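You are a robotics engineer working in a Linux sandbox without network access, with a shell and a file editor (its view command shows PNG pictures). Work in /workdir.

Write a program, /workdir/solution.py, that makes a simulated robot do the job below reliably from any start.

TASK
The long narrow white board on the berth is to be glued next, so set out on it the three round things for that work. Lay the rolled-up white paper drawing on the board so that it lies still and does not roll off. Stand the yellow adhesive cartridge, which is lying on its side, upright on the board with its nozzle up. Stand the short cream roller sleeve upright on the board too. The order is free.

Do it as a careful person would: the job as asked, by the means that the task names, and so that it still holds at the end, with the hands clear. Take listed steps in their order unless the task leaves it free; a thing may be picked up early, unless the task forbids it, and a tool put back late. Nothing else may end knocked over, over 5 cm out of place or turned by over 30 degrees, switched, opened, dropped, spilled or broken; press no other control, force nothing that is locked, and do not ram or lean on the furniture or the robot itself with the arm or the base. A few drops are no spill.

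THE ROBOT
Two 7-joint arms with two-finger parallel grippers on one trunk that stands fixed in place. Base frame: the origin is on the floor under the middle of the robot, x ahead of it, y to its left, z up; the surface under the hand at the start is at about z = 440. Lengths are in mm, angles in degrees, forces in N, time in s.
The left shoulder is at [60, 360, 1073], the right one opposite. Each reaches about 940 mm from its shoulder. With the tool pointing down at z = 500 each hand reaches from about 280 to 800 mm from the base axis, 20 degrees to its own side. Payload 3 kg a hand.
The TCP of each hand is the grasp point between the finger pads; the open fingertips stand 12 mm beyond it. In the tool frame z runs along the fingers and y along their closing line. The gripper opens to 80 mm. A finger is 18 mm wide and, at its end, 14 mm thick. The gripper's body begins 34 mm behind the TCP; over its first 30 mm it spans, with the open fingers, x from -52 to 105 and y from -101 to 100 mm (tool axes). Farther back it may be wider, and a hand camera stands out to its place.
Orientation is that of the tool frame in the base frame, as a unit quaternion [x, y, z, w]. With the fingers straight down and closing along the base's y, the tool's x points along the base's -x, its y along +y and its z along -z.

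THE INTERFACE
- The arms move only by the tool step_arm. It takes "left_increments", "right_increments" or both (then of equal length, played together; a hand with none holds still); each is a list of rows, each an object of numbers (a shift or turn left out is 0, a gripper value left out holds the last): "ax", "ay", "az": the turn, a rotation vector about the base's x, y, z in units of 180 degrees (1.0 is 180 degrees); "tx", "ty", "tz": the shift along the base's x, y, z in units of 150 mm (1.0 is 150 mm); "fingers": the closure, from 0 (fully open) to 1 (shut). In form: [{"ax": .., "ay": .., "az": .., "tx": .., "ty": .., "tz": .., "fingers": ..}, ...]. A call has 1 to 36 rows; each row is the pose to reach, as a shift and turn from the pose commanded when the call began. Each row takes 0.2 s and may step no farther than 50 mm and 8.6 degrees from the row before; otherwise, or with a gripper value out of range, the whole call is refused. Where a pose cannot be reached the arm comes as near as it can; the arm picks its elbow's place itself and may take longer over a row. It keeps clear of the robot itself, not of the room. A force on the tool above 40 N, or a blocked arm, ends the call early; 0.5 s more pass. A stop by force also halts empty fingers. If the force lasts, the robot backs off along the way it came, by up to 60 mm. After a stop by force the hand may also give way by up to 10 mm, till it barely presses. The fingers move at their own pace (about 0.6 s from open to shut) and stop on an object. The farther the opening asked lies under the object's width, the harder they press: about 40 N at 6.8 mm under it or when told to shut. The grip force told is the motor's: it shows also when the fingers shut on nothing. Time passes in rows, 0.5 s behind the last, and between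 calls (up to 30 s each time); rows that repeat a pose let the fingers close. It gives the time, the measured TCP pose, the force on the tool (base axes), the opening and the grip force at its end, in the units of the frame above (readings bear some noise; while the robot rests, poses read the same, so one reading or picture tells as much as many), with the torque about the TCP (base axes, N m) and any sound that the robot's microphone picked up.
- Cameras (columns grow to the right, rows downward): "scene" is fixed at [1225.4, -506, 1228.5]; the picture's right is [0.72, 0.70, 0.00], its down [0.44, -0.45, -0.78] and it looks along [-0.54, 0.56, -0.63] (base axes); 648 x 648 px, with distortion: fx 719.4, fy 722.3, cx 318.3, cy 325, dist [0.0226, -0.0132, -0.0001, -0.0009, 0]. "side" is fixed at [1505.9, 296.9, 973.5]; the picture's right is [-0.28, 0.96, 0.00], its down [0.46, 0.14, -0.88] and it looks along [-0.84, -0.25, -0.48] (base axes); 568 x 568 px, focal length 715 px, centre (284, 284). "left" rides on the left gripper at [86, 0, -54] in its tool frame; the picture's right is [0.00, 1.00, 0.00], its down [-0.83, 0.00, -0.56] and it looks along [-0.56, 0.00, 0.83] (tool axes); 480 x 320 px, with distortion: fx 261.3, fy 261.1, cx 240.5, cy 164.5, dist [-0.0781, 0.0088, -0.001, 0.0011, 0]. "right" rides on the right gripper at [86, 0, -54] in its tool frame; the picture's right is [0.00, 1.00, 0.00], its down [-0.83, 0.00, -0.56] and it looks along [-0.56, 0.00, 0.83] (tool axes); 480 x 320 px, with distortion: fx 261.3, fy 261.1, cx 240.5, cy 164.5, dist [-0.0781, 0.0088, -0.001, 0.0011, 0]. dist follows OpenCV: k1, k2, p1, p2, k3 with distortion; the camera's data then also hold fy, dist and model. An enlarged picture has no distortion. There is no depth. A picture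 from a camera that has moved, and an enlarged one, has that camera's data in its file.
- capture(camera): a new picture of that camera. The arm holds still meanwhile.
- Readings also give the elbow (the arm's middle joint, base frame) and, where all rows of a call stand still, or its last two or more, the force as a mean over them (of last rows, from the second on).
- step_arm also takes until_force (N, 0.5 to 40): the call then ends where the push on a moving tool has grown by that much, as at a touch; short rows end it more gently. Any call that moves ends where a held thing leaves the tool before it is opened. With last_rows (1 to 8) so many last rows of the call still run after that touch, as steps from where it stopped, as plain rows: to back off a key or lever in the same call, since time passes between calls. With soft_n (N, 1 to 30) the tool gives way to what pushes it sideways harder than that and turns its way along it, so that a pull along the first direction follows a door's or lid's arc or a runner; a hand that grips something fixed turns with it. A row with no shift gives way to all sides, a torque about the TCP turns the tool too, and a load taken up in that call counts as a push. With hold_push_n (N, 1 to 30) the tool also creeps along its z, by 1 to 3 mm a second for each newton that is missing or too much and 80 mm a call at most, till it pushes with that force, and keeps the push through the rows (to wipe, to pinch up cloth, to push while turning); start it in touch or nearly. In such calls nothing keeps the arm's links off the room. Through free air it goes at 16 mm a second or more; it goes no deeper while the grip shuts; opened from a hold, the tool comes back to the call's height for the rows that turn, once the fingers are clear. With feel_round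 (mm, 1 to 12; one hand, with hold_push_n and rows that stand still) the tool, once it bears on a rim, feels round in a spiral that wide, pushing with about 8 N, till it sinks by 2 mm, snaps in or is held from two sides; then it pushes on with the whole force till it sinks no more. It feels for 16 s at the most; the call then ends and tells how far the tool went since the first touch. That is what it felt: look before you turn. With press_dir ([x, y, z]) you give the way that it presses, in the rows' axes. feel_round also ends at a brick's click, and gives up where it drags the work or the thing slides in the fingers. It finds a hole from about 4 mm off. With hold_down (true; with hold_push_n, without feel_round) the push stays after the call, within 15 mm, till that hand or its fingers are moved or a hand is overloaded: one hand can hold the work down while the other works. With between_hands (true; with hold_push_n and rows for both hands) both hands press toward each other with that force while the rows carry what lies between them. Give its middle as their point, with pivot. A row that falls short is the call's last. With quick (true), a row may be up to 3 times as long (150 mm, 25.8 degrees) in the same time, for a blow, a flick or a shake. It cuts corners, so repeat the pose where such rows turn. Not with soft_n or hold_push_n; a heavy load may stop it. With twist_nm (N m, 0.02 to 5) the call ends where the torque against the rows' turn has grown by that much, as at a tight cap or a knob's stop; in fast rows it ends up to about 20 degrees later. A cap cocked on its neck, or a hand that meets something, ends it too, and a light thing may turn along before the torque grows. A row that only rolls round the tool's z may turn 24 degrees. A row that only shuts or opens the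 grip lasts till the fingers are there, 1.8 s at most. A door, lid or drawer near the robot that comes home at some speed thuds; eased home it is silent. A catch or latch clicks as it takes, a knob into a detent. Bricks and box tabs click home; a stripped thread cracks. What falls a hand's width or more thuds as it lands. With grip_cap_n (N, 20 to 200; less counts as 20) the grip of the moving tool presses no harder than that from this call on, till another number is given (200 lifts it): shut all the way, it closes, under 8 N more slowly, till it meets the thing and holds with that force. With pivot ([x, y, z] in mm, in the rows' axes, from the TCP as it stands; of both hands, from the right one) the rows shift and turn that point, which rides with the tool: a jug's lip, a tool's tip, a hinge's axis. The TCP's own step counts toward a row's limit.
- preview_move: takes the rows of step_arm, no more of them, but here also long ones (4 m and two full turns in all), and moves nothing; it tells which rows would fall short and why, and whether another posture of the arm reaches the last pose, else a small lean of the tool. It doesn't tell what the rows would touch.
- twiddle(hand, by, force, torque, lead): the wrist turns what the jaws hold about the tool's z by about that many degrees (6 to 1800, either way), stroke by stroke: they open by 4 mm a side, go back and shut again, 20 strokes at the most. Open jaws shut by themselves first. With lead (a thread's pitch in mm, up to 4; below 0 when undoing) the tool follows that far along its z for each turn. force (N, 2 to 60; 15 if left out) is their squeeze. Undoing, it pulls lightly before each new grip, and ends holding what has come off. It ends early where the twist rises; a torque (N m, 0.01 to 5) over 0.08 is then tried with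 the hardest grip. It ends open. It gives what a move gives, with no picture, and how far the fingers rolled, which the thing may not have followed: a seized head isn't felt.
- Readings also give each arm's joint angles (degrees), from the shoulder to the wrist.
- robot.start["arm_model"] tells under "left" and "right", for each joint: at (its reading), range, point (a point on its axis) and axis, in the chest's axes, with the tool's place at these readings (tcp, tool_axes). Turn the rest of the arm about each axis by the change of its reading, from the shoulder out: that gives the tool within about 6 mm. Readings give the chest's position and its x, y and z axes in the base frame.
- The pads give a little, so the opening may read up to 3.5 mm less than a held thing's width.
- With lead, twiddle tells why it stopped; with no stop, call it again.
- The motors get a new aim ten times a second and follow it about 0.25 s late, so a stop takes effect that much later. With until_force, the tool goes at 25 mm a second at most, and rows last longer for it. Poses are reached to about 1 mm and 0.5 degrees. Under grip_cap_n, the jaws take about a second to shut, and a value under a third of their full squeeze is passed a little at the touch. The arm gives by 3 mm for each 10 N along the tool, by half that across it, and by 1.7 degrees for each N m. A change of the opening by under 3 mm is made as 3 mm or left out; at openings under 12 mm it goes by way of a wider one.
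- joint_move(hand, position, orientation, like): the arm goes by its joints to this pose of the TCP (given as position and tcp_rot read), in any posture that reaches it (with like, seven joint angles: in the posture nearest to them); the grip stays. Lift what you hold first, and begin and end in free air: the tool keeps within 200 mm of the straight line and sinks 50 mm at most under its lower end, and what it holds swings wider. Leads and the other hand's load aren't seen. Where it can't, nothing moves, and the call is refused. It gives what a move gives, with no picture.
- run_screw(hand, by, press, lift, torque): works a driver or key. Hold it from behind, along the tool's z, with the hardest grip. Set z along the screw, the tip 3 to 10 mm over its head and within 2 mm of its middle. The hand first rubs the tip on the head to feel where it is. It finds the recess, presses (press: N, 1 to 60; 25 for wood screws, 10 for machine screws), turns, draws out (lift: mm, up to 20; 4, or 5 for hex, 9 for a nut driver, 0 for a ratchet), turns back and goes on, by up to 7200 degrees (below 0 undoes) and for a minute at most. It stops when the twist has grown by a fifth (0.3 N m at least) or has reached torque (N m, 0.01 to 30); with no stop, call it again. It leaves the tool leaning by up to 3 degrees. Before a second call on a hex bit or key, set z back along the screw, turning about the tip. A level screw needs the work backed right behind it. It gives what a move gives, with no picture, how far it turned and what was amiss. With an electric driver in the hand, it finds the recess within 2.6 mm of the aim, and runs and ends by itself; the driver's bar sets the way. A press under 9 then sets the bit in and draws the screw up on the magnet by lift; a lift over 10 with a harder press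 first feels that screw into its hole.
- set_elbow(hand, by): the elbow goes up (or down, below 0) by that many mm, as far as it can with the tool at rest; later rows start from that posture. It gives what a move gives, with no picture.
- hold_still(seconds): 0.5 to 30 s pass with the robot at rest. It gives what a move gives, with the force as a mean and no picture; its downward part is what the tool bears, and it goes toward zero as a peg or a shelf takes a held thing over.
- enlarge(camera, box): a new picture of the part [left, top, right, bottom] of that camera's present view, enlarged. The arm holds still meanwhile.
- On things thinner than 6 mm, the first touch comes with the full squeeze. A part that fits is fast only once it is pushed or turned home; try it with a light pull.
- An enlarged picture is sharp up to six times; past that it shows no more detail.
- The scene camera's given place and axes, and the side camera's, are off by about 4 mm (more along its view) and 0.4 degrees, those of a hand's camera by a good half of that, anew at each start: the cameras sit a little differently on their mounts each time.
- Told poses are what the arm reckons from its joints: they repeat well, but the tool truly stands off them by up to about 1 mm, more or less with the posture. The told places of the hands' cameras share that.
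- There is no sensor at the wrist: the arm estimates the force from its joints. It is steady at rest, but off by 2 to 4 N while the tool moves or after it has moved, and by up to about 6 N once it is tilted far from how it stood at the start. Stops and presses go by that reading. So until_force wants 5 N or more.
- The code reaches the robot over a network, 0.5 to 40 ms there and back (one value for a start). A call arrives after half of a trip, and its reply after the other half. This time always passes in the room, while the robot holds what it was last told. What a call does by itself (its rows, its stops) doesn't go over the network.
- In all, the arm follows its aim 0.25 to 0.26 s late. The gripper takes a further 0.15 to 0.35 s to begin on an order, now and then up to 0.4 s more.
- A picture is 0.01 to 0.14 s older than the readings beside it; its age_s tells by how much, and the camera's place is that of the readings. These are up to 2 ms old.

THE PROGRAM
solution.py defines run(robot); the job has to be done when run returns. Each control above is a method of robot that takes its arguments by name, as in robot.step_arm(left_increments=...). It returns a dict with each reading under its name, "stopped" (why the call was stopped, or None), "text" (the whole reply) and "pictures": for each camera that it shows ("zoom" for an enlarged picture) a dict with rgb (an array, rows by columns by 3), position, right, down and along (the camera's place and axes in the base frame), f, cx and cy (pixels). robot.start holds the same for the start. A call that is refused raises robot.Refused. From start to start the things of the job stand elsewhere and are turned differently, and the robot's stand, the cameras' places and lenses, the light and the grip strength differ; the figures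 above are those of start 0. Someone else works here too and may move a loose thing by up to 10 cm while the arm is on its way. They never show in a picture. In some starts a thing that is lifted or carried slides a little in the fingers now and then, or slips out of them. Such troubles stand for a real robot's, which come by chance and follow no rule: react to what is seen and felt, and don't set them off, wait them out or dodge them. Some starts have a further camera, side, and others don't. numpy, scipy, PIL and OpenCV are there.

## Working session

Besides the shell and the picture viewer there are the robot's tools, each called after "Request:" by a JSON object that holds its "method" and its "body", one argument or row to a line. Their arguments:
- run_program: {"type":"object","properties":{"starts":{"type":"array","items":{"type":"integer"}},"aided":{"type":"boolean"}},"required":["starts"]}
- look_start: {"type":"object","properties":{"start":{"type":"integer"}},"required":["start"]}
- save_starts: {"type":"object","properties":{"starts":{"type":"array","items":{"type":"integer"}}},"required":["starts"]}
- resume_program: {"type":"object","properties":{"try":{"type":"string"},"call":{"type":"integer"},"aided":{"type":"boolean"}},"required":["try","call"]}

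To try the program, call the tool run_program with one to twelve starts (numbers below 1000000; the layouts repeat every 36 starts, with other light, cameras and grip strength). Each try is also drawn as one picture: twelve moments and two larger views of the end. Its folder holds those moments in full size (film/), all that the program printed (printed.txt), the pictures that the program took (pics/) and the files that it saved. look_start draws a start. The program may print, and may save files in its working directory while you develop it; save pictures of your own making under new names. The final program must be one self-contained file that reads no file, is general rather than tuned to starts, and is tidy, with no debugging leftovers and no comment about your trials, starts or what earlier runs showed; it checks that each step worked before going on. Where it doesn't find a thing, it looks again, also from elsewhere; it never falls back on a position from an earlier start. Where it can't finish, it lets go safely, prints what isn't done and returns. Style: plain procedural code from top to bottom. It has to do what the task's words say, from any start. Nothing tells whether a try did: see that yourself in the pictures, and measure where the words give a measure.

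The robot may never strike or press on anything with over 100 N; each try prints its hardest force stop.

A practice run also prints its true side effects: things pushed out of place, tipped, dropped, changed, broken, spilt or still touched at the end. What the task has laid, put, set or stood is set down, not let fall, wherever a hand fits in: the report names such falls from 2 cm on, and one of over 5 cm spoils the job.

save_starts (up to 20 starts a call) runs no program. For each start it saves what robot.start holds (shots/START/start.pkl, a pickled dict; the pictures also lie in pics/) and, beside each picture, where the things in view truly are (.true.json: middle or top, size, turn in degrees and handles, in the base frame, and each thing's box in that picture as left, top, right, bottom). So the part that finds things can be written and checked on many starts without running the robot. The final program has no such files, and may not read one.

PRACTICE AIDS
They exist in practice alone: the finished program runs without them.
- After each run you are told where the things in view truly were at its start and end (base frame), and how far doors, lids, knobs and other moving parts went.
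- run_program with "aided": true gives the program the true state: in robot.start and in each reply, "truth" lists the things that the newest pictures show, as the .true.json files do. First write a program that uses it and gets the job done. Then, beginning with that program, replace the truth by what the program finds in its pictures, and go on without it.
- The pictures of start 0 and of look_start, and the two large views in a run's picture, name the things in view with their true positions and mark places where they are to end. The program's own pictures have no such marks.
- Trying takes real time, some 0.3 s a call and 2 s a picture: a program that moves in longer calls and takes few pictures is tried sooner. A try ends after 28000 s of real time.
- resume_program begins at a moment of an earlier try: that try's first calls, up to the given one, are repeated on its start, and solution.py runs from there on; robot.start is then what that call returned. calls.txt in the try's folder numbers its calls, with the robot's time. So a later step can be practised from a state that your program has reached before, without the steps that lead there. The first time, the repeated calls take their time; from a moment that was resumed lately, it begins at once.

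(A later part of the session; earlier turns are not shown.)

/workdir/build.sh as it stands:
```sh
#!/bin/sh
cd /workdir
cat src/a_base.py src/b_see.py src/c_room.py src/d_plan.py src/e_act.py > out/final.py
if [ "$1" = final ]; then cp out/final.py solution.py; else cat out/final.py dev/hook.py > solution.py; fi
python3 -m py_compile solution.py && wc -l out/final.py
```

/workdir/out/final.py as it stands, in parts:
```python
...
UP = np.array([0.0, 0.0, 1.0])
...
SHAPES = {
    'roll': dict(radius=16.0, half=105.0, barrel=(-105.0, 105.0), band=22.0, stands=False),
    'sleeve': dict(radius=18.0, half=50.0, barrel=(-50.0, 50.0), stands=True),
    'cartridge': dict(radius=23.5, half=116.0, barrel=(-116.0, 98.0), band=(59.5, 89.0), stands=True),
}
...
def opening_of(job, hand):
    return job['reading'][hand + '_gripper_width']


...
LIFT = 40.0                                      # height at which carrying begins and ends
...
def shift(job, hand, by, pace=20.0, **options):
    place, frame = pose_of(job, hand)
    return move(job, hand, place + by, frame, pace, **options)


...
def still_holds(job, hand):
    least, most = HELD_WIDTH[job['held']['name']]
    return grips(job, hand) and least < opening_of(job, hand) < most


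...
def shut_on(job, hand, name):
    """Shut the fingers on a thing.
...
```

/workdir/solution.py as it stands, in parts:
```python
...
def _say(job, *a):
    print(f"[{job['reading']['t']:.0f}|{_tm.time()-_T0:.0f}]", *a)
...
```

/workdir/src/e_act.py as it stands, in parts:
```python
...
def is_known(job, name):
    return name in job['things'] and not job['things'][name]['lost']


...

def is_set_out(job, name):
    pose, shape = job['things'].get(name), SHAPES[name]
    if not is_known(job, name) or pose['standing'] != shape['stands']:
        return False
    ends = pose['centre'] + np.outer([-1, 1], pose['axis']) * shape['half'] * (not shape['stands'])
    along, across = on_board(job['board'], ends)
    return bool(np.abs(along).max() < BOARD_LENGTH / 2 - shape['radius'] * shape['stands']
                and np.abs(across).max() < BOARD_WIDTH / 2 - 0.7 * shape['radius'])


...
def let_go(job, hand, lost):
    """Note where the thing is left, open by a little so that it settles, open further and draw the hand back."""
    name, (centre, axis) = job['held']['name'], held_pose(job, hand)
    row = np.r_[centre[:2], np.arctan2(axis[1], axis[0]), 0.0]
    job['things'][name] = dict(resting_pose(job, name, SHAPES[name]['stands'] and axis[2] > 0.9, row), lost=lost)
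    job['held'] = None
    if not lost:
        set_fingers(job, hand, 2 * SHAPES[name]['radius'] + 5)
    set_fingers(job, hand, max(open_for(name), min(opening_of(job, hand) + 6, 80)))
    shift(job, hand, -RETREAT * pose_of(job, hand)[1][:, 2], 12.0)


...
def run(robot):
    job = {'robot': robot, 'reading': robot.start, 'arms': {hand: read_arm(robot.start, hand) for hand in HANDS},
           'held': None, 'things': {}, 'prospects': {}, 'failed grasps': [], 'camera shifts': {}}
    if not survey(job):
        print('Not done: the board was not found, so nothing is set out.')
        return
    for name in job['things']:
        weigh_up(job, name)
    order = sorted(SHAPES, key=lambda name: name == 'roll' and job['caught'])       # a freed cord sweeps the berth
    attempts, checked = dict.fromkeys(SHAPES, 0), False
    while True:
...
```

```bash
cd /workdir; python3 dev/t_wedge.py | grep "055_"; show(){ echo "=== $1"; n=$(grep -n "grasps roll" runs/055_start$1/printed.txt | head -1 | cut -d: -f1); sed -n "$n,\$p" runs/055_start$1/printed.txt | grep -v "^ *$" | grep -v "route\|locate sleeve\|locate cart" | sed -E 's/ q \[[^]]*\]//' | cut -c1-150 | head -$2; }; show 3604 24; show 3623 44; show 3618 26
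```

```text
=== 3604
[23|92] grasps roll [('r', 0.2, [0, 0, 2], [0.0, -0.2, -1.0], [-0.9, 0.3, -0.1]), ('r', 0.37, [0, 0, 2], [0.0, -0.2, -1.0], [0.9, -0.3, 0.1])]
[51|120]  send r 11 [418, -367, 595] z [0.0, -0.2, -1.0] e1 w 53.9 g 0 F [0, -1, -1] 
[51|123] locate roll [10] roll_ [424, -396, 464] ax[-0.95, 0.3, -0.08] m0.76 
[53|126]  send r 7 [423, -384, 525] z [0.0, -0.2, -1.0] e1 w 53.9 g 0 F [-1, 0, -1] 
[53|127] locate roll [11] roll_ [420, -394, 467] ax[-0.94, 0.31, -0.11] m0.73 
[56|131]  send r 12 [420, -394, 470] z [0.0, -0.2, -1.0] e1 w 53.9 g 0 F [-1, -2, 1] 
[58|136]  send r 3 [420, -394, 469] z [0.0, -0.2, -1.0] e0 w 30.1 g 18 F [-1, -2, 1] 
[60|144]  send r 6 [419, -393, 509] z [0.0, -0.2, -1.0] e0 w 30.1 g 17 F [-1, -4, 0] 
[60|144] placings [(0.06, -166, [-0.0, 0.0, -1.0], [-1.0, -0.1, 0.0]), (0.24, -166, [0.0, -0.0, -1.0], [1.0, 0.1, 0.0])]
[67|174]  send r 24 [488, 100, 542] z [-0.0, -0.0, -1.0] e1 w 28.6 g 15 F [0, -3, -2] 
[69|183]  send r 3 [487, 101, 528] z [-0.0, 0.0, -1.0] e8 w 6.8 g 0 F [-1, -2, 2] stopped in row 3 (right hand): the held thing left the tool; the com
[75|194]  send r 3 [487, 101, 528] z [-0.0, 0.0, -1.0] e0 w 54.3 g 0 F [-1, -2, 3] 
[76|197]  send r 6 [487, 100, 598] z [-0.0, 0.0, -1.0] e1 w 54.6 g 0 F [-1, -2, -1] 
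[78|208] locate roll [14, 15, 16, 17] roll_ [492, 132, 500] ax[-0.99, -0.12, -0.0] m0.60 
[78|213] grasps sleeve [('r', 0.43, [-5, 0, 32], [-0.2, 0.0, -1.0], [-1.0, 0.0, 0.2]), ('r', 0.46, [-5, 0, 32], [-0.2, 0.1, -1.0], [-0.9, 0.5, 0.2])]
[88|224]  send r 12 [701, -176, 650] z [-0.2, -0.0, -1.0] e1 w 58.5 g 0 F [-2, -1, -1] 
[90|229]  send r 6 [692, -181, 580] z [-0.2, 0.0, -1.0] e1 w 58.5 g 0 F [-2, -2, -1] 
[93|234]  send r 12 [682, -180, 522] z [-0.2, 0.0, -1.0] e1 w 58.5 g 0 F [-1, -1, -1] 
[96|240]  send r 3 [682, -180, 522] z [-0.2, 0.0, -1.0] e0 w 22.2 g 20 F [-1, -1, -1] 
[98|244]  send r 6 [681, -180, 562] z [-0.2, -0.0, -1.0] e1 w 21.1 g 18 F [-2, -2, -2] 
[98|244] placings [(0.37, -316, [-0.2, 0.0, -1.0], [-1.0, 0.0, 0.2]), (0.42, -316, [-0.2, 0.1, -1.0], [-0.9, 0.5, 0.2])]
[105|264]  send r 24 [335, 138, 605] z [-0.2, 0.0, -1.0] e1 w 21.1 g 18 F [0, -3, -1] 
[107|273]  send r 3 [335, 140, 591] z [-0.2, 0.0, -1.0] e1 w 21.1 g 18 F [-1, -1, 0] 
[110|279]  send r 16 [335, 140, 566] z [-0.2, -0.0, -1.0] e14 w 21.3 g 18 F [-1, 0, -1] stopped in row 13 (right hand): the force on the tool changed 
=== 3623
[120|292] grasps roll [('r', 3.16, [40, 0, 2], [0.1, -0.2, -1.0], [-1.0, -0.2, -0.1]), ('r', 3.41, [40, 0, 2], [0.1, -0.2, -1.0], [1.0, 0.2, 0.1])]
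[130|307]  send l 18 [370, 330, 1000] z [-0.2, 0.0, -1.0] e1 w 69.4 g 0 F [-2, 0, -4] 
[135|317]  send r 12 [477, -240, 601] z [0.1, -0.2, -1.0] e1 w 53.9 g 0 F [1, -1, -2] 
[135|319] locate roll [29] roll_ [457, -264, 467] ax[-0.98, -0.14, -0.1] m0.56 
[138|322]  send r 6 [488, -248, 532] z [0.1, -0.2, -1.0] e1 w 53.9 g 0 F [2, -1, 1] 
[138|324] locate roll [30] roll_ [453, -267, 459] ax[-1.0, -0.06, 0.03] m0.62 
[139|326]  send r 4 [480, -238, 601] z [0.1, -0.2, -1.0] e1 w 53.9 g 0 F [0, 0, -2] 
[141|336] locate roll [31, 32, 33, 34] roll_ [457, -266, 470] ax[-0.98, -0.15, -0.13] m0.65 
[141|337] grasps roll [('r', 3.61, [40, 0, 2], [0.1, 0.0, -1.0], [1.0, 0.2, 0.1]), ('r', 4.48, [0, 0, 2], [-0.0, -0.2, -1.0], [-1.0, -0.1, 0.0])]
[150|347]  send r 13 [496, -197, 704] z [0.0, -0.2, -1.0] e1 w 53.9 g 0 F [1, -2, -2] 
[153|354]  send r 13 [401, -275, 595] z [0.1, 0.0, -1.0] e1 w 53.9 g 0 F [2, -2, 0] 
[153|355] locate roll [35] roll_ [451, -264, 456] ax[-0.99, -0.16, -0.0] m0.71 
[155|359]  send r 7 [411, -271, 518] z [-0.0, 0.0, -1.0] e1 w 53.9 g 0 F [1, -1, -1] 
[155|361] locate roll [36] roll_ [450, -265, 467] ax[-0.98, -0.16, -0.11] m0.65 
[159|367]  send r 15 [410, -271, 465] z [0.1, 0.0, -1.0] e0 w 53.9 g 0 F [0, 1, 1] 
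[161|378]  send r 3 [410, -271, 465] z [0.1, 0.0, -1.0] e0 w 30.4 g 17 F [0, 1, 1] 
[168|405]  send r 24 [419, -220, 538] z [-0.3, 0.1, -1.0] e102 w 30.4 g 17 F [-2, -1, -2] 
[171|419]  send r 13 [414, -246, 502] z [-0.1, 0.0, -1.0] e1 w 30.4 g 17 F [-1, -1, 1] 
[174|437]  send r 13 [412, -272, 465] z [0.1, 0.0, -1.0] e1 w 30.4 g 17 F [1, 0, 2] 
[174|437] shed False [545, -249, 477] [0.42, 0.91, 0.0]
[176|443]  send r 3 [410, -271, 465] z [0.1, 0.0, -1.0] e1 w 54.4 g 0 F [1, 0, 0] 
[177|450]  send r 6 [403, -272, 534] z [0.1, 0.0, -1.0] e0 w 54.4 g 0 F [-1, 1, -1] 
[184|468]  send r 13 [419, -198, 781] z [0.0, 0.4, -0.9] e0 w 54.4 g 0 F [0, 0, 0] 
[186|473]  send r 12 [420, -140, 950] z [-0.2, 0.0, -1.0] e1 w 54.4 g 0 F [0, 0, 0] 
[190|490] locate roll [37, 38, 39, 40] roll_ [369, -269, 458] ax[-1.0, -0.06, 0.02] m0.77 
[190|493] grasps roll [('r', 2.33, [40, 0, 2], [-0.0, -0.0, -1.0], [-1.0, -0.1, 0.0]), ('r', 3.77, [40, 0, 2], [-0.0, -0.2, -1.0], [1.0, 0.1, -0.0])]
[200|510]  send r 12 [410, -266, 589] z [-0.0, -0.0, -1.0] e1 w 54.4 g 0 F [1, -1, 0] 
[200|512] locate roll [41] roll_ [369, -267, 456] ax[-1.0, -0.06, 0.0] m0.76 
[202|514]  send r 6 [410, -264, 518] z [-0.0, -0.0, -1.0] e0 w 54.4 g 0 F [0, -2, 0] 
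[202|516] locate roll [42] roll_ [368, -266, 457] ax[-1.0, -0.05, 0.01] m0.66 
[205|521]  send r 12 [409, -264, 459] z [-0.0, 0.0, -1.0] e1 w 54.4 g 0 F [1, 0, 1] 
[207|525]  send r 3 [409, -264, 459] z [-0.0, 0.0, -1.0] e0 w 30.3 g 17 F [1, 0, 0] 
[209|529]  send r 6 [409, -264, 498] z [-0.0, 0.0, -1.0] e1 w 30.4 g 17 F [-1, 1, -2] 
[209|529] placings [(2.48, -236, [-0.0, 0.0, -1.0], [-1.0, -0.1, 0.0])]
[216|546]  send r 20 [457, 145, 542] z [0.0, -0.0, -1.0] e1 w 30.4 g 17 F [1, 0, -1] 
[218|556]  send r 3 [457, 146, 520] z [0.0, 0.0, -1.0] e1 w 30.4 g 17 F [2, 0, 2] 
[220|561]  send r 13 [457, 146, 502] z [-0.0, 0.0, -1.0] e14 w 30.4 g 16 F [0, 1, 2] stopped in row 9 (right hand): the force on the tool changed by a
[222|563]  send r 3 [457, 146, 502] z [-0.0, 0.0, -1.0] e0 w 37.4 g 0 F [0, 1, 2] 
[223|566]  send r 3 [457, 146, 502] z [-0.0, 0.0, -1.0] e0 w 54.4 g 0 F [0, 1, 2] 
[225|568]  send r 6 [458, 146, 572] z [-0.0, 0.0, -1.0] e0 w 54.4 g 0 F [1, 0, -2] 
[227|578] locate roll [45, 46, 47, 48] roll_ [416, 141, 501] ax[-0.99, -0.1, -0.01] m0.59 
[237|594]  send r 16 [420, -140, 951] z [-0.2, -0.0, -1.0] e1 w 54.4 g 0 F [0, 0, -1] 
[244|607]  send r 15 [448, -65, 505] z [0.0, -0.0, -1.0] e1 w 0.0 g 2 F [0, 0, 0] 
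[248|613]  send r 17 [447, -64, 455] z [-0.0, 0.0, -1.0] e1 w 0.0 g 1 F [0, -1, 2] 
=== 3618
[122|351] grasps roll [('r', 2.22, [20, 0, 5], [0.4, -0.2, -0.9], [0.2, -0.9, 0.3]), ('r', 2.81, [40, 0, 2], [-0.1, -0.1, -1.0], [0.2, -1.0, 0.1])]
[129|368]  send r 19 [454, -314, 584] z [0.4, -0.2, -0.9] e0 w 54.4 g 0 F [-2, 2, 0] 
[129|370] locate roll [29] roll_ [519, -351, 456] ax[0.28, -0.96, 0.0] m0.78 
[131|376]  send r 7 [491, -329, 514] z [0.4, -0.1, -0.9] e1 w 54.4 g 0 F [-3, 1, -1] 
[131|377] locate roll [30] roll_ [517, -355, 459] ax[0.25, -0.97, 0.03] m0.71 
[135|384]  send r 13 [508, -334, 467] z [0.4, -0.1, -0.9] e7 w 54.4 g 0 F [-3, 1, 1] stopped in row 13 (right hand): the force on the tool changed by 
[136|386]  send r 2 [508, -334, 467] z [0.4, -0.1, -0.9] e7 w 54.4 g 0 F [-3, 2, 1] stopped in row 2 (right hand): the force on the tool changed by as
[138|391]  send r 9 [470, -323, 562] z [0.4, -0.1, -0.9] e1 w 54.4 g 0 F [-2, 1, -1] 
[140|402] locate roll [31, 32, 33, 34] roll_ [512, -354, 468] ax[0.22, -0.97, 0.12] m0.72 
[150|425]  send r 21 [421, -139, 950] z [-0.2, 0.0, -1.0] e1 w 54.4 g 0 F [-1, -1, 0] 
[150|425] grasps roll [('r', 2.9, [20, 0, 5], [0.2, 0.1, -1.0], [-0.2, 1.0, 0.1]), ('r', 3.16, [60, 0, 2], [0.2, -0.1, -1.0], [0.2, -1.0, 0.1])]
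[156|435]  send r 15 [496, -386, 601] z [0.2, 0.1, -1.0] e0 w 54.4 g 0 F [-1, 1, 0] 
[156|436] locate roll [35] roll_ [512, -354, 464] ax[0.23, -0.97, 0.08] m0.82 
[158|440]  send r 7 [507, -383, 526] z [0.1, 0.1, -1.0] e1 w 54.4 g 0 F [-1, 0, 0] 
[158|441] locate roll [36] roll_ [514, -358, 463] ax[0.22, -0.97, 0.07] m0.76 
[162|447]  send r 13 [517, -377, 466] z [0.1, 0.1, -1.0] e1 w 54.4 g 0 F [-1, 0, -1] 
[163|451]  send r 3 [517, -378, 466] z [0.1, 0.1, -1.0] e1 w 30.3 g 23 F [-1, 0, -1] 
[169|479]  send r 13 [549, -349, 535] z [0.0, 0.6, -0.8] e1 w 30.3 g 21 F [-2, -2, 0] 
[177|507]  send r 13 [660, -213, 552] z [0.0, 0.6, -0.8] e0 w 30.3 g 22 F [-2, 1, 0] 
[179|510] shed True [529, -428, 468] [0.45, 0.89, 0.0]
[179|510] placings [(1.77, -236, [-0.2, -0.0, -1.0], [-1.0, -0.1, 0.2]), (4.7, -226, [0.2, 0.2, -1.0], [1.0, 0.0, 0.2])]
[185|523]  send r 20 [487, 93, 543] z [-0.2, -0.0, -1.0] e1 w 30.3 g 22 F [0, -2, -1] 
[187|531]  send r 3 [486, 94, 520] z [-0.2, -0.0, -1.0] e0 w 30.3 g 22 F [0, 0, 1] 
[190|536]  send r 13 [486, 94, 498] z [-0.2, -0.0, -1.0] e10 w 30.3 g 22 F [-1, 0, 2] stopped in row 11 (right hand): the force on the tool changed by
[191|539]  send r 3 [486, 94, 498] z [-0.2, -0.0, -1.0] e0 w 37.4 g 0 F [-1, 0, 1] 
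[193|540]  send r 3 [486, 94, 498] z [-0.2, -0.0, -1.0] e0 w 54.4 g 0 F [-1, 0, 1] 
```

View /workdir/runs/055_start3604/film.png

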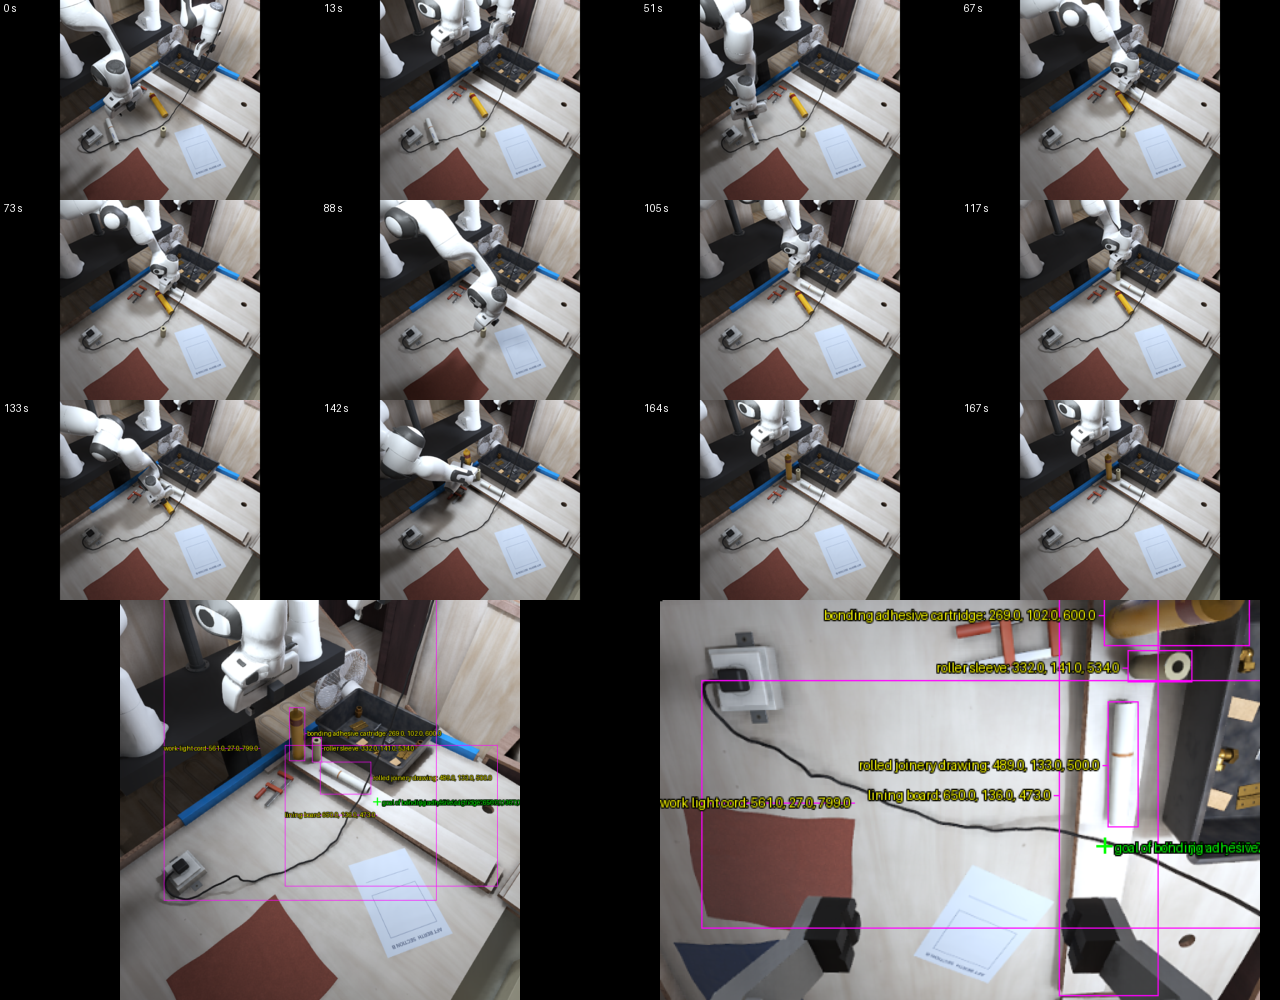

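```bash
cd /workdir; python3 - <<'E'
def rep(f,a,b):
    s=open(f).read(); assert s.count(a)==1,(f,a,s.count(a)); open(f,'w').write(s.replace(a,b))
f='src/e_act.py'
rep(f,'''def is_set_out(job, name):
    pose, shape = job['things'].get(name), SHAPES[name]
    if not is_known(job, name) or pose['standing'] != shape['stands']:
''','''def is_set_out(job, name):
    """True if a thing rests on the board as it should, and didn't get there by a fall from the fingers."""
    pose, shape = job['things'].get(name), SHAPES[name]
    if not is_known(job, name) or pose['standing'] != shape['stands'] or job['fell'].get(name):
''')
rep(f,'''    job['held'] = None
    if not lost:
''','''    job['fell'][name] = lost and centre[2] > job['things'][name]['centre'][2] + 0.75 * LIFT
    job['held'] = None
    if not lost:
''')
rep(f,''''held': None, 'things': {}, 'prospects': {},''',''''held': None, 'things': {}, 'fell': {}, 'prospects': {},''')
E
grep -n "is_set_out" src/*.py; sed -n '/^def footprint/,/^def aligned/p' src/d_plan.py
cat > dev/force.py <<'E'

# forced branches (development only)
_lg, _ci, _once = let_go, close_in, set()
def let_go(job, hand, lost):
    name = job['held']['name']; _lg(job, hand, lost)
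    if not lost and name not in _once:
        _once.add(name); job['fell'][name] = True; _say(job, 'FORCED fell', name)
def close_in(job, goals):
    g = _ci(job, goals)
    if g and g['hold']['name'] == 'roll' and 'low' not in _once:
        _once.add('low'); by = max(0, (g['place'][2] - 456)); g = dict(g, place=g['place'] + by * g['frame'][:, 2]); _say(job, 'FORCED low', by)
    return g
E
./build.sh; cat dev/force.py >> solution.py; awk 'length>120' out/final.py
```

```text
src/d_plan.py:175:        if other != name and is_set_out(job, other):
src/e_act.py:223:def is_set_out(job, name):
src/e_act.py:537:        settled = is_set_out(job, name) and job['things'][name]
src/e_act.py:539:        if settled and not is_set_out(job, name):                            # look closer before undoing any work
src/e_act.py:555:        waiting = [name for name in order if not is_set_out(job, name) and attempts[name] < 12]
src/e_act.py:561:            elif not is_set_out(job, name):
src/e_act.py:572:    missing = [name for name in SHAPES if not is_set_out(job, name)]
def footprint(name):
    return SHAPES[name]['radius' if SHAPES[name]['stands'] else 'half']


def spacing_costs(job, name):
    """For each spot of a thing: the least cost of fitting the other two on the board as well."""
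    total, grids = 0.0, {}
    for axis, other in enumerate(SHAPES):
        form = [-1 if i == axis else 1 for i in range(3)]
        if other != name and is_set_out(job, other):
            spots, cost = np.array([on_board(job['board'], job['things'][other]['centre'])[0]]), np.zeros(1)
        else:
            spots, cost = SPOTS, np.minimum(job['prospects'].get(other, 0 * SPOTS), 20) * (other != name)
            cost = cost + lack(BOARD_LENGTH / 2 - np.abs(SPOTS) - footprint(other), 25)
        total, grids[other] = total + cost.reshape(form), spots.reshape(form)
    for one, other, least, wanted in (('roll', 'sleeve', 60, 115), ('roll', 'cartridge', 128, 168),
                                      ('sleeve', 'cartridge', 25, 72)):        # distances of their middles along it
        apart = np.abs(grids[one] - grids[other]) + 25 * (one == 'roll' and job['caught'])
        total = total + 8 * np.minimum(lack(apart - least, wanted - least), 3)
    return total.min(axis=tuple(axis for axis, other in enumerate(SHAPES) if other != name))


def weigh_up(job, name):
    """For each hand: its pickings, and the cost of each hold at each spot. It also notes the thing's prospects."""
    holds, choices, prospect = possible_holds(name), {}, np.full(len(SPOTS), np.inf)
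    for hand in HANDS:
        index, places, frames, cost = pickings(job, hand, name, holds)
        for place, frame, blame in job['failed grasps']:
            cost += blame * (np.linalg.norm(places - place, axis=1) < 25) * (dot(frames[:, :, 0], frame[:, 0]) > 0.8)
        easiest = np.argsort(cost)
        easiest = easiest[np.sort(np.unique(index[easiest], return_index=True)[1])][:30]
        easiest = easiest[cost[easiest] < min(cost.min(), prospect.min(), 6) + 2]
        table = np.full((len(holds[0]), len(SPOTS)), np.inf)
        if len(easiest):
            which, spot, *_, turned, effort = placings(job, hand, name, [part[index[easiest]] for part in holds])
            if len(which):
                effort += 0.15 * np.linalg.norm(turn_between(frames[easiest][which], turned), axis=1)
                np.minimum.at(table, (index[easiest][which], spot), effort)
            prospect = np.minimum(prospect, (cost[easiest, None] + table[index[easiest]]).min(axis=0))
        choices[hand] = index, places, frames, cost, table
    job['prospects'][name] = prospect
    return holds, choices


def unlike_best(job, hand, frames, cost):
    """Numbers and costs of up to three good poses that differ in turn; less turning from now is better."""
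    chosen = []
    if len(cost):
        cost = cost + 0.08 * np.linalg.norm(turn_between(pose_of(job, hand)[1], frames), axis=1)
    while len(chosen) < 3 and cost.min(initial=np.inf) < 10:
        best = np.argmin(cost)
        chosen.append((best, cost[best]))
        cost[np.linalg.norm(turn_between(frames[best], frames), axis=1) < 0.5] = np.inf
    return chosen


def choose_grasps(job, name):
    """A few goals, the best first, for taking a thing so that it can also be set out."""
    holds, choices = weigh_up(job, name)
    spacing, goals = spacing_costs(job, name), []
    for hand, (index, places, frames, cost, table) in choices.items():
        later = (table + spacing - spacing.min()).min(axis=1)
        goals += [dict(hand=hand, place=places[i], frame=frames[i], hover=-130 * frames[i, :, 2], cost=total,
                       hold=dict(name=name, centre=holds[0][index[i]], axis=holds[1][index[i]]),
                       hemmed_in=cost[i] > 3.5)
                  for i, total in unlike_best(job, hand, frames, cost + later[index])]
    return sorted(goals, key=lambda goal: goal['cost'])


def choose_placings(job, hand):
    """A few goals, the best first, for setting out what the hand holds."""
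    hold, name = job['held'], job['held']['name']
    _, spot, axes, places, frames, cost = placings(job, hand, name, (hold['centre'][None], hold['axis'][None]))
    spacing = spacing_costs(job, name)
    return [dict(hand=hand, place=places[i], frame=frames[i], hover=LIFT * UP, cost=total,
                 axis=axes[i], centre=goal_centres(job, name, SPOTS[spot[i]]))
            for i, total in unlike_best(job, hand, frames, cost + (spacing - spacing.min())[spot])]


def aligned(hold, centre, axis, frame):
1621 out/final.py
```

Request:
{"method": "run_program", "body": {
  "starts": [3659,3615,3649]
}}

```text
start 3659: the program ran to its end; ended at 421 s after 206 calls; force stops 0; side effects: none; picture: runs/056_start3659/film.png
truly, at the start (base frame, mm): roller sleeve middle [696.0, -215.0, 490.0], turned -176.0 degrees; lining board middle [650.0, 186.0, 473.0], turned -86.0 degrees; rolled joinery drawing middle [465.0, -264.0, 469.0], turned -176.0 degrees; bonding adhesive cartridge middle [488.0, 20.0, 463.0], turned -108.0 degrees; work light cord middle [559.0, 82.0, 797.0]; brass tee middle [483.0, 389.0, 459.0], turned -95.0 degrees; oak wedge middle [560.0, 390.0, 454.0], turned -103.0 degrees; parts crate middle [430.0, 445.0, 502.0], turned -87.0 degrees; lining board middle [670.0, 198.0, 451.0], turned -88.0 degrees; work light plug middle [350.0, -450.0, 482.0], turned 0.0 degrees; oak wedge middle [390.0, 390.0, 454.0], turned -99.0 degrees; brass hinge middle [560.0, 505.0, 447.0], turned -79.0 degrees; door catch middle [475.0, 505.0, 455.0], turned -99.0 degrees; bronze union middle [590.0, 555.0, 469.0], turned -90.0 degrees; deck cleat middle [390.0, 505.0, 460.0], turned -87.0 degrees
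truly, at the end (base frame, mm): roller sleeve middle [325.0, 191.0, 534.0], turned -176.0 degrees; lining board middle [650.0, 187.0, 473.0], turned -86.0 degrees; rolled joinery drawing middle [416.0, 144.0, 500.0], turned 4.0 degrees; bonding adhesive cartridge middle [267.0, 148.0, 600.0], turned 159.0 degrees; work light cord middle [552.0, 79.0, 798.0]

start 3615: the program ran to its end; ended at 364 s after 163 calls; force stops 0; side effects: none; picture: runs/056_start3615/film.png
truly, at the start (base frame, mm): roller sleeve middle [744.0, -185.0, 490.0], turned -97.0 degrees; lining board middle [700.0, 86.0, 473.0], turned -86.0 degrees; rolled joinery drawing middle [571.0, -249.0, 466.0], turned 174.0 degrees; bonding adhesive cartridge middle [538.0, -80.0, 463.0], turned -108.0 degrees; work light cord middle [610.0, -30.0, 796.0]; oak wedge middle [610.0, 290.0, 454.0], turned -103.0 degrees; brass tee middle [533.0, 289.0, 459.0], turned -95.0 degrees; parts crate middle [480.0, 345.0, 502.0], turned -87.0 degrees; brass hinge middle [610.0, 405.0, 447.0], turned -79.0 degrees; bronze union middle [640.0, 455.0, 469.0], turned -90.0 degrees; door catch middle [525.0, 405.0, 455.0], turned -99.0 degrees; small clamp middle [348.0, -114.0, 449.0], turned -80.0 degrees; lining board middle [720.0, 98.0, 451.0], turned -88.0 degrees; oak wedge middle [440.0, 290.0, 454.0], turned -99.0 degrees; deck cleat middle [440.0, 405.0, 460.0], turned -87.0 degrees; work light plug middle [400.0, -550.0, 482.0], turned 0.0 degrees
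truly, at the end (base frame, mm): roller sleeve middle [373.0, 86.0, 534.0], turned -101.0 degrees; lining board middle [700.0, 86.0, 473.0], turned -86.0 degrees; rolled joinery drawing middle [469.0, 43.0, 500.0], turned 4.0 degrees; bonding adhesive cartridge middle [321.0, 48.0, 600.0], turned 165.0 degrees; work light cord middle [582.0, -21.0, 796.0]

start 3649: the program ran to its end; ended at 341 s after 181 calls; force stops 0; side effects: none; picture: runs/056_start3649/film.png
truly, at the start (base frame, mm): roller sleeve middle [524.0, 511.0, 490.0], turned -34.0 degrees; lining board middle [399.0, 591.0, 473.0], turned -41.0 degrees; rolled joinery drawing middle [467.0, 27.0, 456.0], turned 128.0 degrees; bonding adhesive cartridge middle [401.0, 359.0, 463.0], turned -63.0 degrees; work light cord middle [414.0, 447.0, 795.0]; work light plug middle [636.0, -70.0, 482.0], turned 45.0 degrees; lining board middle [404.0, 614.0, 451.0], turned -42.0 degrees; small clamp middle [291.0, 201.0, 449.0], turned -35.0 degrees; oak wedge middle [191.0, 672.0, 454.0], turned -58.0 degrees; brass tee middle [137.0, 617.0, 459.0], turned -50.0 degrees
truly, at the end (base frame, mm): roller sleeve middle [237.0, 452.0, 534.0], turned -54.0 degrees; lining board middle [399.0, 591.0, 473.0], turned -41.0 degrees; rolled joinery drawing middle [498.0, 671.0, 500.0], turned -131.0 degrees; bonding adhesive cartridge middle [222.0, 373.0, 600.0], turned -155.0 degrees; work light cord middle [414.0, 447.0, 795.0]
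```

```bash
cd /workdir; ./build.sh final; for d in runs/056_*; do echo "== $d"; grep -v "^ *$" $d/printed.txt | grep "FORCED\|grasps\|shed\|nudged\|set out\|Traceback\|Error\|placings" | cut -c1-130;  done
```

```text
1621 out/final.py
== runs/056_start3615
[22|113] grasps sleeve [('r', 0.84, [5, 0, 32], [0.2, -0.0, -1.0], [-1.0, 0.0, -0.2]), ('r', 0.87, [5, 0, 32], [0.2, 0.1, -1.0], [
[63|158] placings [(0.81, -326, [0.2, -0.0, -1.0], [-1.0, 0.0, -0.2]), (0.84, -326, [0.2, 0.1, -1.0], [-0.9, -0.5, -0.2])]
[80|197] FORCED fell sleeve
[82|218] grasps sleeve [('l', 0.8, [0, 0, 32], [-0.0, 0.0, -1.0], [-1.0, 0.0, 0.0]), ('r', 0.8, [0, 0, 32], [-0.0, 0.0, -1.0], [-1
[115|272] placings [(0.79, -326, [-0.0, 0.0, -1.0], [-1.0, 0.0, 0.0]), (0.83, -326, [-0.0, -0.0, -1.0], [-0.9, -0.5, 0.0])]
[129|315] grasps cartridge [('r', 1.73, [-5, 0, 2], [0.0, 0.2, -1.0], [-0.9, 0.3, 0.0]), ('r', 2.32, [5, 0, 2], [0.0, 0.2, -1.0], 
[157|363] placings [(1.57, -386, [0.2, 1.0, -0.0], [0.0, 0.0, 1.0]), (2.47, -386, [-0.3, 0.9, -0.0], [-0.0, 0.0, 1.0])]
[175|406] FORCED fell cartridge
[187|433] grasps cartridge [('r', 2.27, [-5, 0, 2], [0.2, 1.0, 0.0], [-0.0, -0.0, 1.0]), ('r', 2.54, [-15, 0, 2], [-0.3, 0.9, 0.0]
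[205|464] placings [(1.63, -386, [0.2, 1.0, 0.0], [-0.0, -0.0, 1.0]), (2.38, -386, [-0.3, 0.9, 0.0], [0.0, -0.0, 1.0])]
[228|517] grasps roll [('r', 0.38, [20, 0, 5], [0.1, -0.0, -1.0], [0.9, -0.3, 0.1]), ('r', 0.65, [0, 0, 2], [-0.2, 0.1, -1.0], [-0
[238|541] FORCED low 9.855683412671624
[265|641] shed True [651, -255, 463] [0.35, 0.94, 0.0]
[265|641] placings [(-0.23, -236, [-0.2, -0.0, -1.0], [-1.0, -0.1, 0.2]), (9.33, -216, [0.2, 0.0, -1.0], [1.0, 0.1, 0.2])]
[281|706] FORCED fell roll
[283|722] grasps roll [('l', 0.25, [60, 0, 2], [-0.0, -0.0, -1.0], [-1.0, -0.1, 0.0]), ('r', 0.35, [60, 0, 2], [-0.0, -0.0, -1.0],
[310|799] placings [(-0.18, -236, [-0.0, -0.0, -1.0], [-1.0, -0.1, 0.0]), (9.52, 84, [0.0, 0.0, -1.0], [1.0, 0.1, 0.0])]
All three are set out.
== runs/056_start3649
[19|64] grasps roll [('l', 1.88, [-59, 0, 12], [0.1, -0.1, -1.0], [-0.6, 0.8, -0.2]), ('l', 2.07, [40, 0, 2], [-0.0, 0.0, -1.0], [
[49|97] FORCED low 2.425388966575156
[57|111] placings [(1.35, 174, [0.1, 0.1, -1.0], [-0.6, -0.7, -0.2]), (2.47, 104, [-0.2, -0.0, -1.0], [0.6, 0.8, -0.2])]
[76|151] FORCED fell roll
[78|166] grasps roll [('l', 0.62, [0, 0, 2], [0.0, 0.0, -1.0], [-0.6, -0.8, -0.0]), ('l', 0.86, [0, 0, 2], [0.0, 0.0, -1.0], [0.6,
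[97|196] placings [(0.6, 124, [-0.0, 0.0, -1.0], [-0.7, -0.8, 0.0]), (0.85, 124, [0.0, -0.0, -1.0], [0.7, 0.8, 0.0])]
[111|247] grasps sleeve [('l', 1.13, [-19, 0, 25], [-0.5, -0.4, -0.8], [-0.6, -0.5, 0.6]), ('l', 1.18, [15, 0, 28], [-0.4, -0.3, -
[129|284] grasps sleeve [('l', 1.0, [15, 0, 28], [-0.5, 0.1, -0.9], [0.9, -0.2, -0.5]), ('l', 1.0, [-19, 0, 25], [-0.6, 0.1, -0.8]
[156|327] placings [(0.41, -206, [-0.5, 0.2, -0.9], [0.8, -0.3, -0.5]), (0.93, -186, [-0.3, 0.4, -0.9], [0.6, -0.7, -0.5])]
[171|361] FORCED fell sleeve
[191|411] grasps sleeve [('l', 0.94, [15, 0, 28], [-0.5, 0.1, -0.9], [0.9, -0.2, -0.5]), ('l', 0.94, [-23, 0, 21], [-0.7, 0.4, -0.
[213|449] placings [(0.43, -206, [-0.5, 0.2, -0.9], [0.8, -0.3, -0.5]), (0.67, -216, [-0.5, -0.1, -0.9], [0.9, 0.2, -0.5])]
[249|526] grasps cartridge [('l', 0.71, [-5, 0, 2], [-0.0, -0.0, -1.0], [-0.9, -0.5, 0.0]), ('l', 1.28, [5, 0, 2], [-0.0, -0.0, -1
[263|559] placings [(0.58, -276, [-0.8, 0.6, -0.0], [-0.0, 0.0, 1.0]), (0.95, -276, [-1.0, 0.2, -0.0], [-0.0, 0.0, 1.0])]
[280|601] FORCED fell cartridge
[289|634] grasps cartridge [('l', 1.26, [-15, 0, 2], [-0.9, 0.3, 0.0], [0.0, -0.0, 1.0]), ('l', 1.68, [5, 0, 2], [-0.6, 0.8, 0.0],
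[308|677] placings [(0.31, -276, [-0.9, 0.5, -0.0], [-0.0, 0.0, 1.0]), (1.45, -276, [-1.0, 0.0, -0.0], [-0.0, 0.0, 1.0])]
All three are set out.
== runs/056_start3659
[28|92] grasps sleeve [('r', 0.83, [-5, 0, 32], [-0.2, 0.0, -1.0], [-1.0, 0.0, 0.2]), ('r', 0.86, [-5, 0, 32], [-0.2, 0.1, -1.0], 
[66|138] placings [(0.79, -326, [-0.2, 0.0, -1.0], [-1.0, 0.0, 0.2]), (0.83, -326, [-0.2, -0.1, -1.0], [-0.9, -0.5, 0.2])]
[84|177] FORCED fell sleeve
[86|196] grasps sleeve [('r', 0.81, [-5, 0, 32], [-0.2, 0.0, -1.0], [-1.0, 0.0, 0.2]), ('l', 0.82, [-5, 0, 32], [-0.2, 0.0, -1.0],
[110|237] placings [(0.79, -326, [-0.2, 0.0, -1.0], [-1.0, 0.0, 0.2]), (0.83, -326, [-0.2, -0.1, -1.0], [-0.9, -0.5, 0.2])]
[124|282] grasps cartridge [('l', 1.72, [-15, 0, 2], [-0.0, 0.0, -1.0], [-0.9, 0.3, 0.0]), ('r', 1.73, [-15, 0, 2], [-0.0, 0.0, -1
[153|332] placings [(1.22, -386, [-0.5, 0.9, -0.0], [-0.0, 0.0, 1.0]), (4.98, -386, [-0.9, 0.5, -0.0], [-0.0, 0.0, 1.0])]
[163|363] grasps cartridge [('l', 1.65, [-15, 0, 2], [-0.0, 0.0, -1.0], [-0.9, 0.4, 0.0]), ('r', 1.7, [-15, 0, 2], [-0.0, 0.0, -1.
[187|417] grasps cartridge [('l', 1.94, [-15, 0, 2], [-0.0, 0.0, -1.0], [-0.9, 0.4, 0.0]), ('r', 2.01, [-15, 0, 2], [-0.0, 0.0, -1
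[204|446] placings [(1.71, -386, [-0.5, 0.9, -0.0], [-0.0, 0.0, 1.0]), (5.02, -386, [-0.9, 0.5, -0.0], [-0.0, 0.0, 1.0])]
[220|482] FORCED fell cartridge
[222|496] grasps cartridge [('r', 2.28, [-25, 0, 2], [-0.5, 0.9, 0.0], [0.0, -0.0, 1.0]), ('r', 2.73, [25, 0, 2], [-0.5, 0.9, -0.0
[247|540] placings [(1.14, -386, [-0.5, 0.9, 0.0], [0.0, -0.0, 1.0]), (1.96, -386, [-0.9, 0.5, 0.0], [0.0, -0.0, 1.0])]
[272|599] grasps roll [('r', 0.66, [40, 0, 2], [0.2, 0.0, -1.0], [-1.0, -0.0, -0.2]), ('r', 1.28, [40, 0, 2], [0.2, -0.2, -1.0], [
[282|630] grasps roll [('r', 1.67, [40, 0, 2], [0.1, -0.2, -1.0], [1.0, 0.1, 0.1]), ('r', 1.73, [20, 0, 5], [-0.0, -0.2, -1.0], [-
[297|657] FORCED low 6.863580551846098
[327|806] shed True [547, -257, 467] [0.44, 0.9, 0.0]
[327|806] placings [(0.67, -236, [-0.0, -0.0, -1.0], [-1.0, -0.1, 0.0]), (4.73, -216, [-0.0, 0.2, -1.0], [1.0, 0.1, 0.0])]
[344|862] FORCED fell roll
[346|874] grasps roll [('l', 1.49, [60, 0, 2], [-0.0, -0.0, -1.0], [-1.0, -0.0, 0.0]), ('r', 1.53, [60, 0, 2], [-0.0, -0.0, -1.0],
[371|934] placings [(0.88, -236, [-0.0, -0.0, -1.0], [-1.0, -0.1, 0.0]), (3.3, 104, [-0.0, 0.2, -1.0], [1.0, 0.1, 0.0])]
All three are set out.
```

```bash
cd /workdir; f(){ grep -v "^ *$" $1/printed.txt | grep -v "route" | sed -E 's/ q \[[^]]*\]//' | cut -c1-140; }; for s in 3615 3659; do echo == $s; f runs/056_start$s | grep -A12 "FORCED low"; done; echo; f runs/056_start3659 | awk -F'[[|]' '$2>=148 && $2<=190' | grep -v "locate roll\|locate sleeve"
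```

```text
== 3615
[238|541] FORCED low 9.855683412671624
[242|547]  send r 14 [557, -236, 456] z [0.3, -0.0, -1.0] e1 w 54.2 g 0 F [-1, 2, 2] 
[244|555]  send r 3 [557, -236, 456] z [0.3, -0.0, -1.0] e0 w 29.8 g 18 F [-1, 2, 2] 
[252|591]  send r 24 [631, -189, 570] z [-0.2, 0.5, -0.8] e0 w 29.8 g 17 F [-2, 0, 1] 
[263|637]  send r 24 [764, -2, 634] z [0.1, 0.5, -0.8] e1 w 29.6 g 17 F [-3, 0, 1] 
[265|641] shed True [651, -255, 463] [0.35, 0.94, 0.0]
[265|641] placings [(-0.23, -236, [-0.2, -0.0, -1.0], [-1.0, -0.1, 0.2]), (9.33, -216, [0.2, 0.0, -1.0], [1.0, 0.1, 0.2])]
[271|661]  send r 21 [490, 43, 543] z [-0.2, -0.0, -1.0] e1 w 29.5 g 21 F [-1, -2, 0] 
[273|677]  send r 3 [489, 43, 519] z [-0.2, -0.0, -1.0] e1 w 29.5 g 21 F [-2, 2, 0] 
[276|695]  send r 13 [490, 43, 498] z [-0.2, -0.0, -1.0] e10 w 29.5 g 21 F [-2, 2, -1] stopped in row 12 (right hand): the force on the tool
[278|699]  send r 3 [490, 43, 498] z [-0.2, -0.0, -1.0] e0 w 37.4 g 0 F [-2, 2, 0] 
[279|703]  send r 3 [490, 43, 498] z [-0.2, -0.0, -1.0] e0 w 53.6 g 0 F [-2, 2, 0] 
[281|706]  send r 6 [502, 44, 566] z [-0.2, -0.0, -1.0] e1 w 53.6 g 0 F [-2, 1, -2] 
== 3659
[297|657] FORCED low 6.863580551846098
[300|665]  send r 14 [412, -268, 460] z [0.1, -0.2, -1.0] e4 w 53.7 g 0 F [0, -2, 2] stopped in row 14 (right hand): the force on the tool c
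[301|669]  send r 1 [412, -268, 460] z [0.1, -0.2, -1.0] e4 w 53.7 g 0 F [1, -2, 1] stopped in row 1 (right hand): the force on the tool cha
[304|679]  send r 3 [412, -268, 460] z [0.1, -0.2, -1.0] e1 w 30.6 g 20 F [0, -2, 0] 
[315|740]  send r 25 [514, -144, 558] z [-0.3, 0.4, -0.9] e0 w 30.6 g 20 F [1, 2, -1] 
[326|801]  send r 24 [706, 10, 578] z [-0.0, 0.5, -0.9] e1 w 30.6 g 20 F [-1, 3, -1] 
[327|806] shed True [547, -257, 467] [0.44, 0.9, 0.0]
[327|806] placings [(0.67, -236, [-0.0, -0.0, -1.0], [-1.0, -0.1, 0.0]), (4.73, -216, [-0.0, 0.2, -1.0], [1.0, 0.1, 0.0])]
[334|831]  send r 20 [458, 148, 542] z [-0.0, 0.0, -1.0] e1 w 30.6 g 20 F [0, -1, 0] 
[336|842]  send r 3 [459, 147, 520] z [0.0, -0.0, -1.0] e1 w 30.6 g 20 F [0, -1, 1] 
[339|852]  send r 13 [459, 147, 496] z [-0.0, 0.0, -1.0] e8 w 30.6 g 19 F [-1, -2, 2] stopped in row 12 (right hand): the force on the tool 
[341|856]  send r 3 [458, 147, 496] z [-0.0, 0.0, -1.0] e0 w 36.6 g 0 F [0, -1, 1] 
[342|859]  send r 3 [458, 147, 496] z [-0.0, 0.0, -1.0] e0 w 53.7 g 0 F [0, 0, 1] 

[149|321]  send l 13 [478, 22, 465] z [-0.0, -0.0, -1.0] e0 w 69.0 g 0 F [0, 0, 1] 
[151|326]  send l 3 [478, 22, 466] z [-0.0, -0.0, -1.0] e0 w 46.2 g 42 F [0, 0, 1] 
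[153|331]  send l 6 [478, 22, 506] z [-0.0, -0.0, -1.0] e1 w 46.2 g 42 F [1, 0, -4] 
[153|332] hold [28] m0.55 [-12.5, 0.0, 0.5] ang 90.6
[153|332] placings [(1.22, -386, [-0.5, 0.9, -0.0], [-0.0, 0.0, 1.0]), (4.98, -386, [-0.9, 0.5, -0.0], [-0.0, 0.0, 1.0])]
[157|341]  send l 22 [380, 67, 572] z [-0.2, 0.2, -1.0] e158 w 25.8 g 0 F [1, 0, -1] stopped in row 6 (left hand): the held thing left the t
[160|346]  send l 3 [380, 66, 572] z [-0.2, 0.2, -1.0] e0 w 69.0 g 0 F [1, 0, -1] 
[161|348]  send l 6 [392, 52, 640] z [-0.2, 0.2, -1.0] e1 w 69.0 g 0 F [1, 0, 0] 
[163|361] locate cartridge [29, 30, 31, 32] cartridge_ [415, 55, 467] ax[-0.92, 0.39, 0.03] m0.83 
[163|363] grasps cartridge [('l', 1.65, [-15, 0, 2], [-0.0, 0.0, -1.0], [-0.9, 0.4, 0.0]), ('r', 1.7, [-15, 0, 2], [-0.0, 0.0, -1.0], [-0.9,
[173|377]  send l 3 [405, 59, 600] z [-0.0, 0.0, -1.0] e1 w 69.0 g 0 F [1, 0, 0] 
[173|380] locate cartridge [33] cartridge_ [416, 54, 464] ax[-0.93, 0.38, -0.0] m0.86 
[175|383]  send l 7 [402, 59, 525] z [-0.0, 0.0, -1.0] e1 w 69.0 g 0 F [0, 0, 0] 
[175|385] locate cartridge [34] cartridge_ [416, 53, 464] ax[-0.93, 0.37, 0.0] m0.80 
[178|390]  send l 12 [402, 59, 466] z [-0.0, 0.0, -1.0] e0 w 69.0 g 0 F [1, 0, 0] 
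[180|394]  send l 3 [402, 59, 466] z [-0.0, 0.0, -1.0] e0 w 46.2 g 42 F [1, 0, 4] 
[181|397]  send l 6 [404, 57, 498] z [-0.0, -0.0, -1.0] e9 w 0.0 g 30 F [2, -1, 6] stopped in row 6 (left hand): the held thing left the too
[183|400]  send l 3 [404, 57, 498] z [-0.0, -0.0, -1.0] e0 w 69.0 g 0 F [0, -1, 0] 
[185|403]  send l 6 [402, 60, 565] z [-0.0, -0.0, -1.0] e4 w 69.0 g 0 F [0, -1, 0] 
[187|416] locate cartridge [35, 36, 37, 38] cartridge_ [412, 43, 467] ax[-0.91, 0.41, 0.03] m0.84 
[187|417] grasps cartridge [('l', 1.94, [-15, 0, 2], [-0.0, 0.0, -1.0], [-0.9, 0.4, 0.0]), ('r', 2.01, [-15, 0, 2], [-0.0, 0.0, -1.0], [-0.9
```

```bash
cd /workdir; cp out/final.py solution.py; cat >> solution.py <<'E'

def run(robot):
    job = {'robot': robot, 'reading': robot.start, 'held': dict(name='roll')}
    old = regrip
    def told(*a):
        r = old(*a); print('PEEK regrip', a[3], r, job['reading']['right_position']); return r
    globals()['regrip'] = told
    shut_on(job, 'right', 'roll')
    print('PEEK', opening_of(job, 'right'), still_holds(job, 'right'))
    shift(job, 'right', 30 * UP, 8.0)
    print('PEEK lifted', opening_of(job, 'right'), still_holds(job, 'right'))
E
```

```text
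(no output)
```

Request:
{"method": "resume_program", "body": {
  "try": "046_start2052",
  "call": 68
}}

```text
start 2052: the program ran to its end; ended at 164 s after 8 calls; force stops 0; side effects: plan joinery is still touched; picture: runs/057_start2052/film.png
truly, at the start (base frame, mm): roller sleeve middle [666.0, -151.0, 490.0], turned 59.0 degrees; lining board middle [650.0, 186.0, 473.0], turned -86.0 degrees; rolled joinery drawing middle [483.0, -171.0, 464.0], turned 150.0 degrees; bonding adhesive cartridge middle [488.0, 20.0, 464.0], turned -108.0 degrees; work light cord middle [568.0, 110.0, 799.0]; oak wedge middle [560.0, 390.0, 454.0], turned -103.0 degrees; brass tee middle [483.0, 389.0, 459.0], turned -95.0 degrees; parts crate middle [430.0, 445.0, 502.0], turned -87.0 degrees; brass hinge middle [560.0, 505.0, 447.0], turned -79.0 degrees; bronze union middle [590.0, 555.0, 469.0], turned -90.0 degrees; lining board middle [670.0, 198.0, 451.0], turned -88.0 degrees; door catch middle [475.0, 505.0, 455.0], turned -99.0 degrees; oak wedge middle [390.0, 390.0, 454.0], turned -99.0 degrees; deck cleat middle [390.0, 505.0, 460.0], turned -87.0 degrees; drawing sheet middle [900.0, -40.0, 440.0], its own corners [[818.0, 122.0, 440.0], [720.0, -63.0, 440.0], [982.0, -203.0, 440.0], [1080.0, -17.0, 440.0]], 100% lying open; brass elbow middle [310.0, 385.0, 460.0], turned -89.0 degrees
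truly, at the end (base frame, mm): roller sleeve middle [319.0, 185.0, 534.0], turned -73.0 degrees; lining board middle [650.0, 186.0, 473.0], turned -86.0 degrees; rolled joinery drawing middle [490.0, -183.0, 506.0], turned 147.0 degrees; bonding adhesive cartridge middle [262.0, 147.0, 600.0], turned -153.0 degrees; work light plug middle [350.0, -450.0, 482.0], turned 0.0 degrees; small clamp middle [298.0, -14.0, 449.0], turned -80.0 degrees; work light cord middle [544.0, 81.0, 799.0]; dust cloth middle [750.0, -501.0, 441.0], its own corners [[616.0, -297.0, 441.0], [578.0, -658.0, 441.0], [876.0, -698.0, 441.0], [913.0, -337.0, 442.0]], 100% lying open; drawing sheet middle [900.0, -40.0, 440.0], its own corners [[818.0, 122.0, 440.0], [720.0, -63.0, 440.0], [982.0, -203.0, 440.0], [1080.0, -17.0, 440.0]], 100% lying open; lining board middle [670.0, 198.0, 451.0], turned -88.0 degrees
PEEK regrip 8 29.6 [525.1, -206.1, 478.4]
PEEK regrip 8 30.4 [524.5, -206.2, 486.1]
PEEK 30.4 True
PEEK lifted 30.4 True
```

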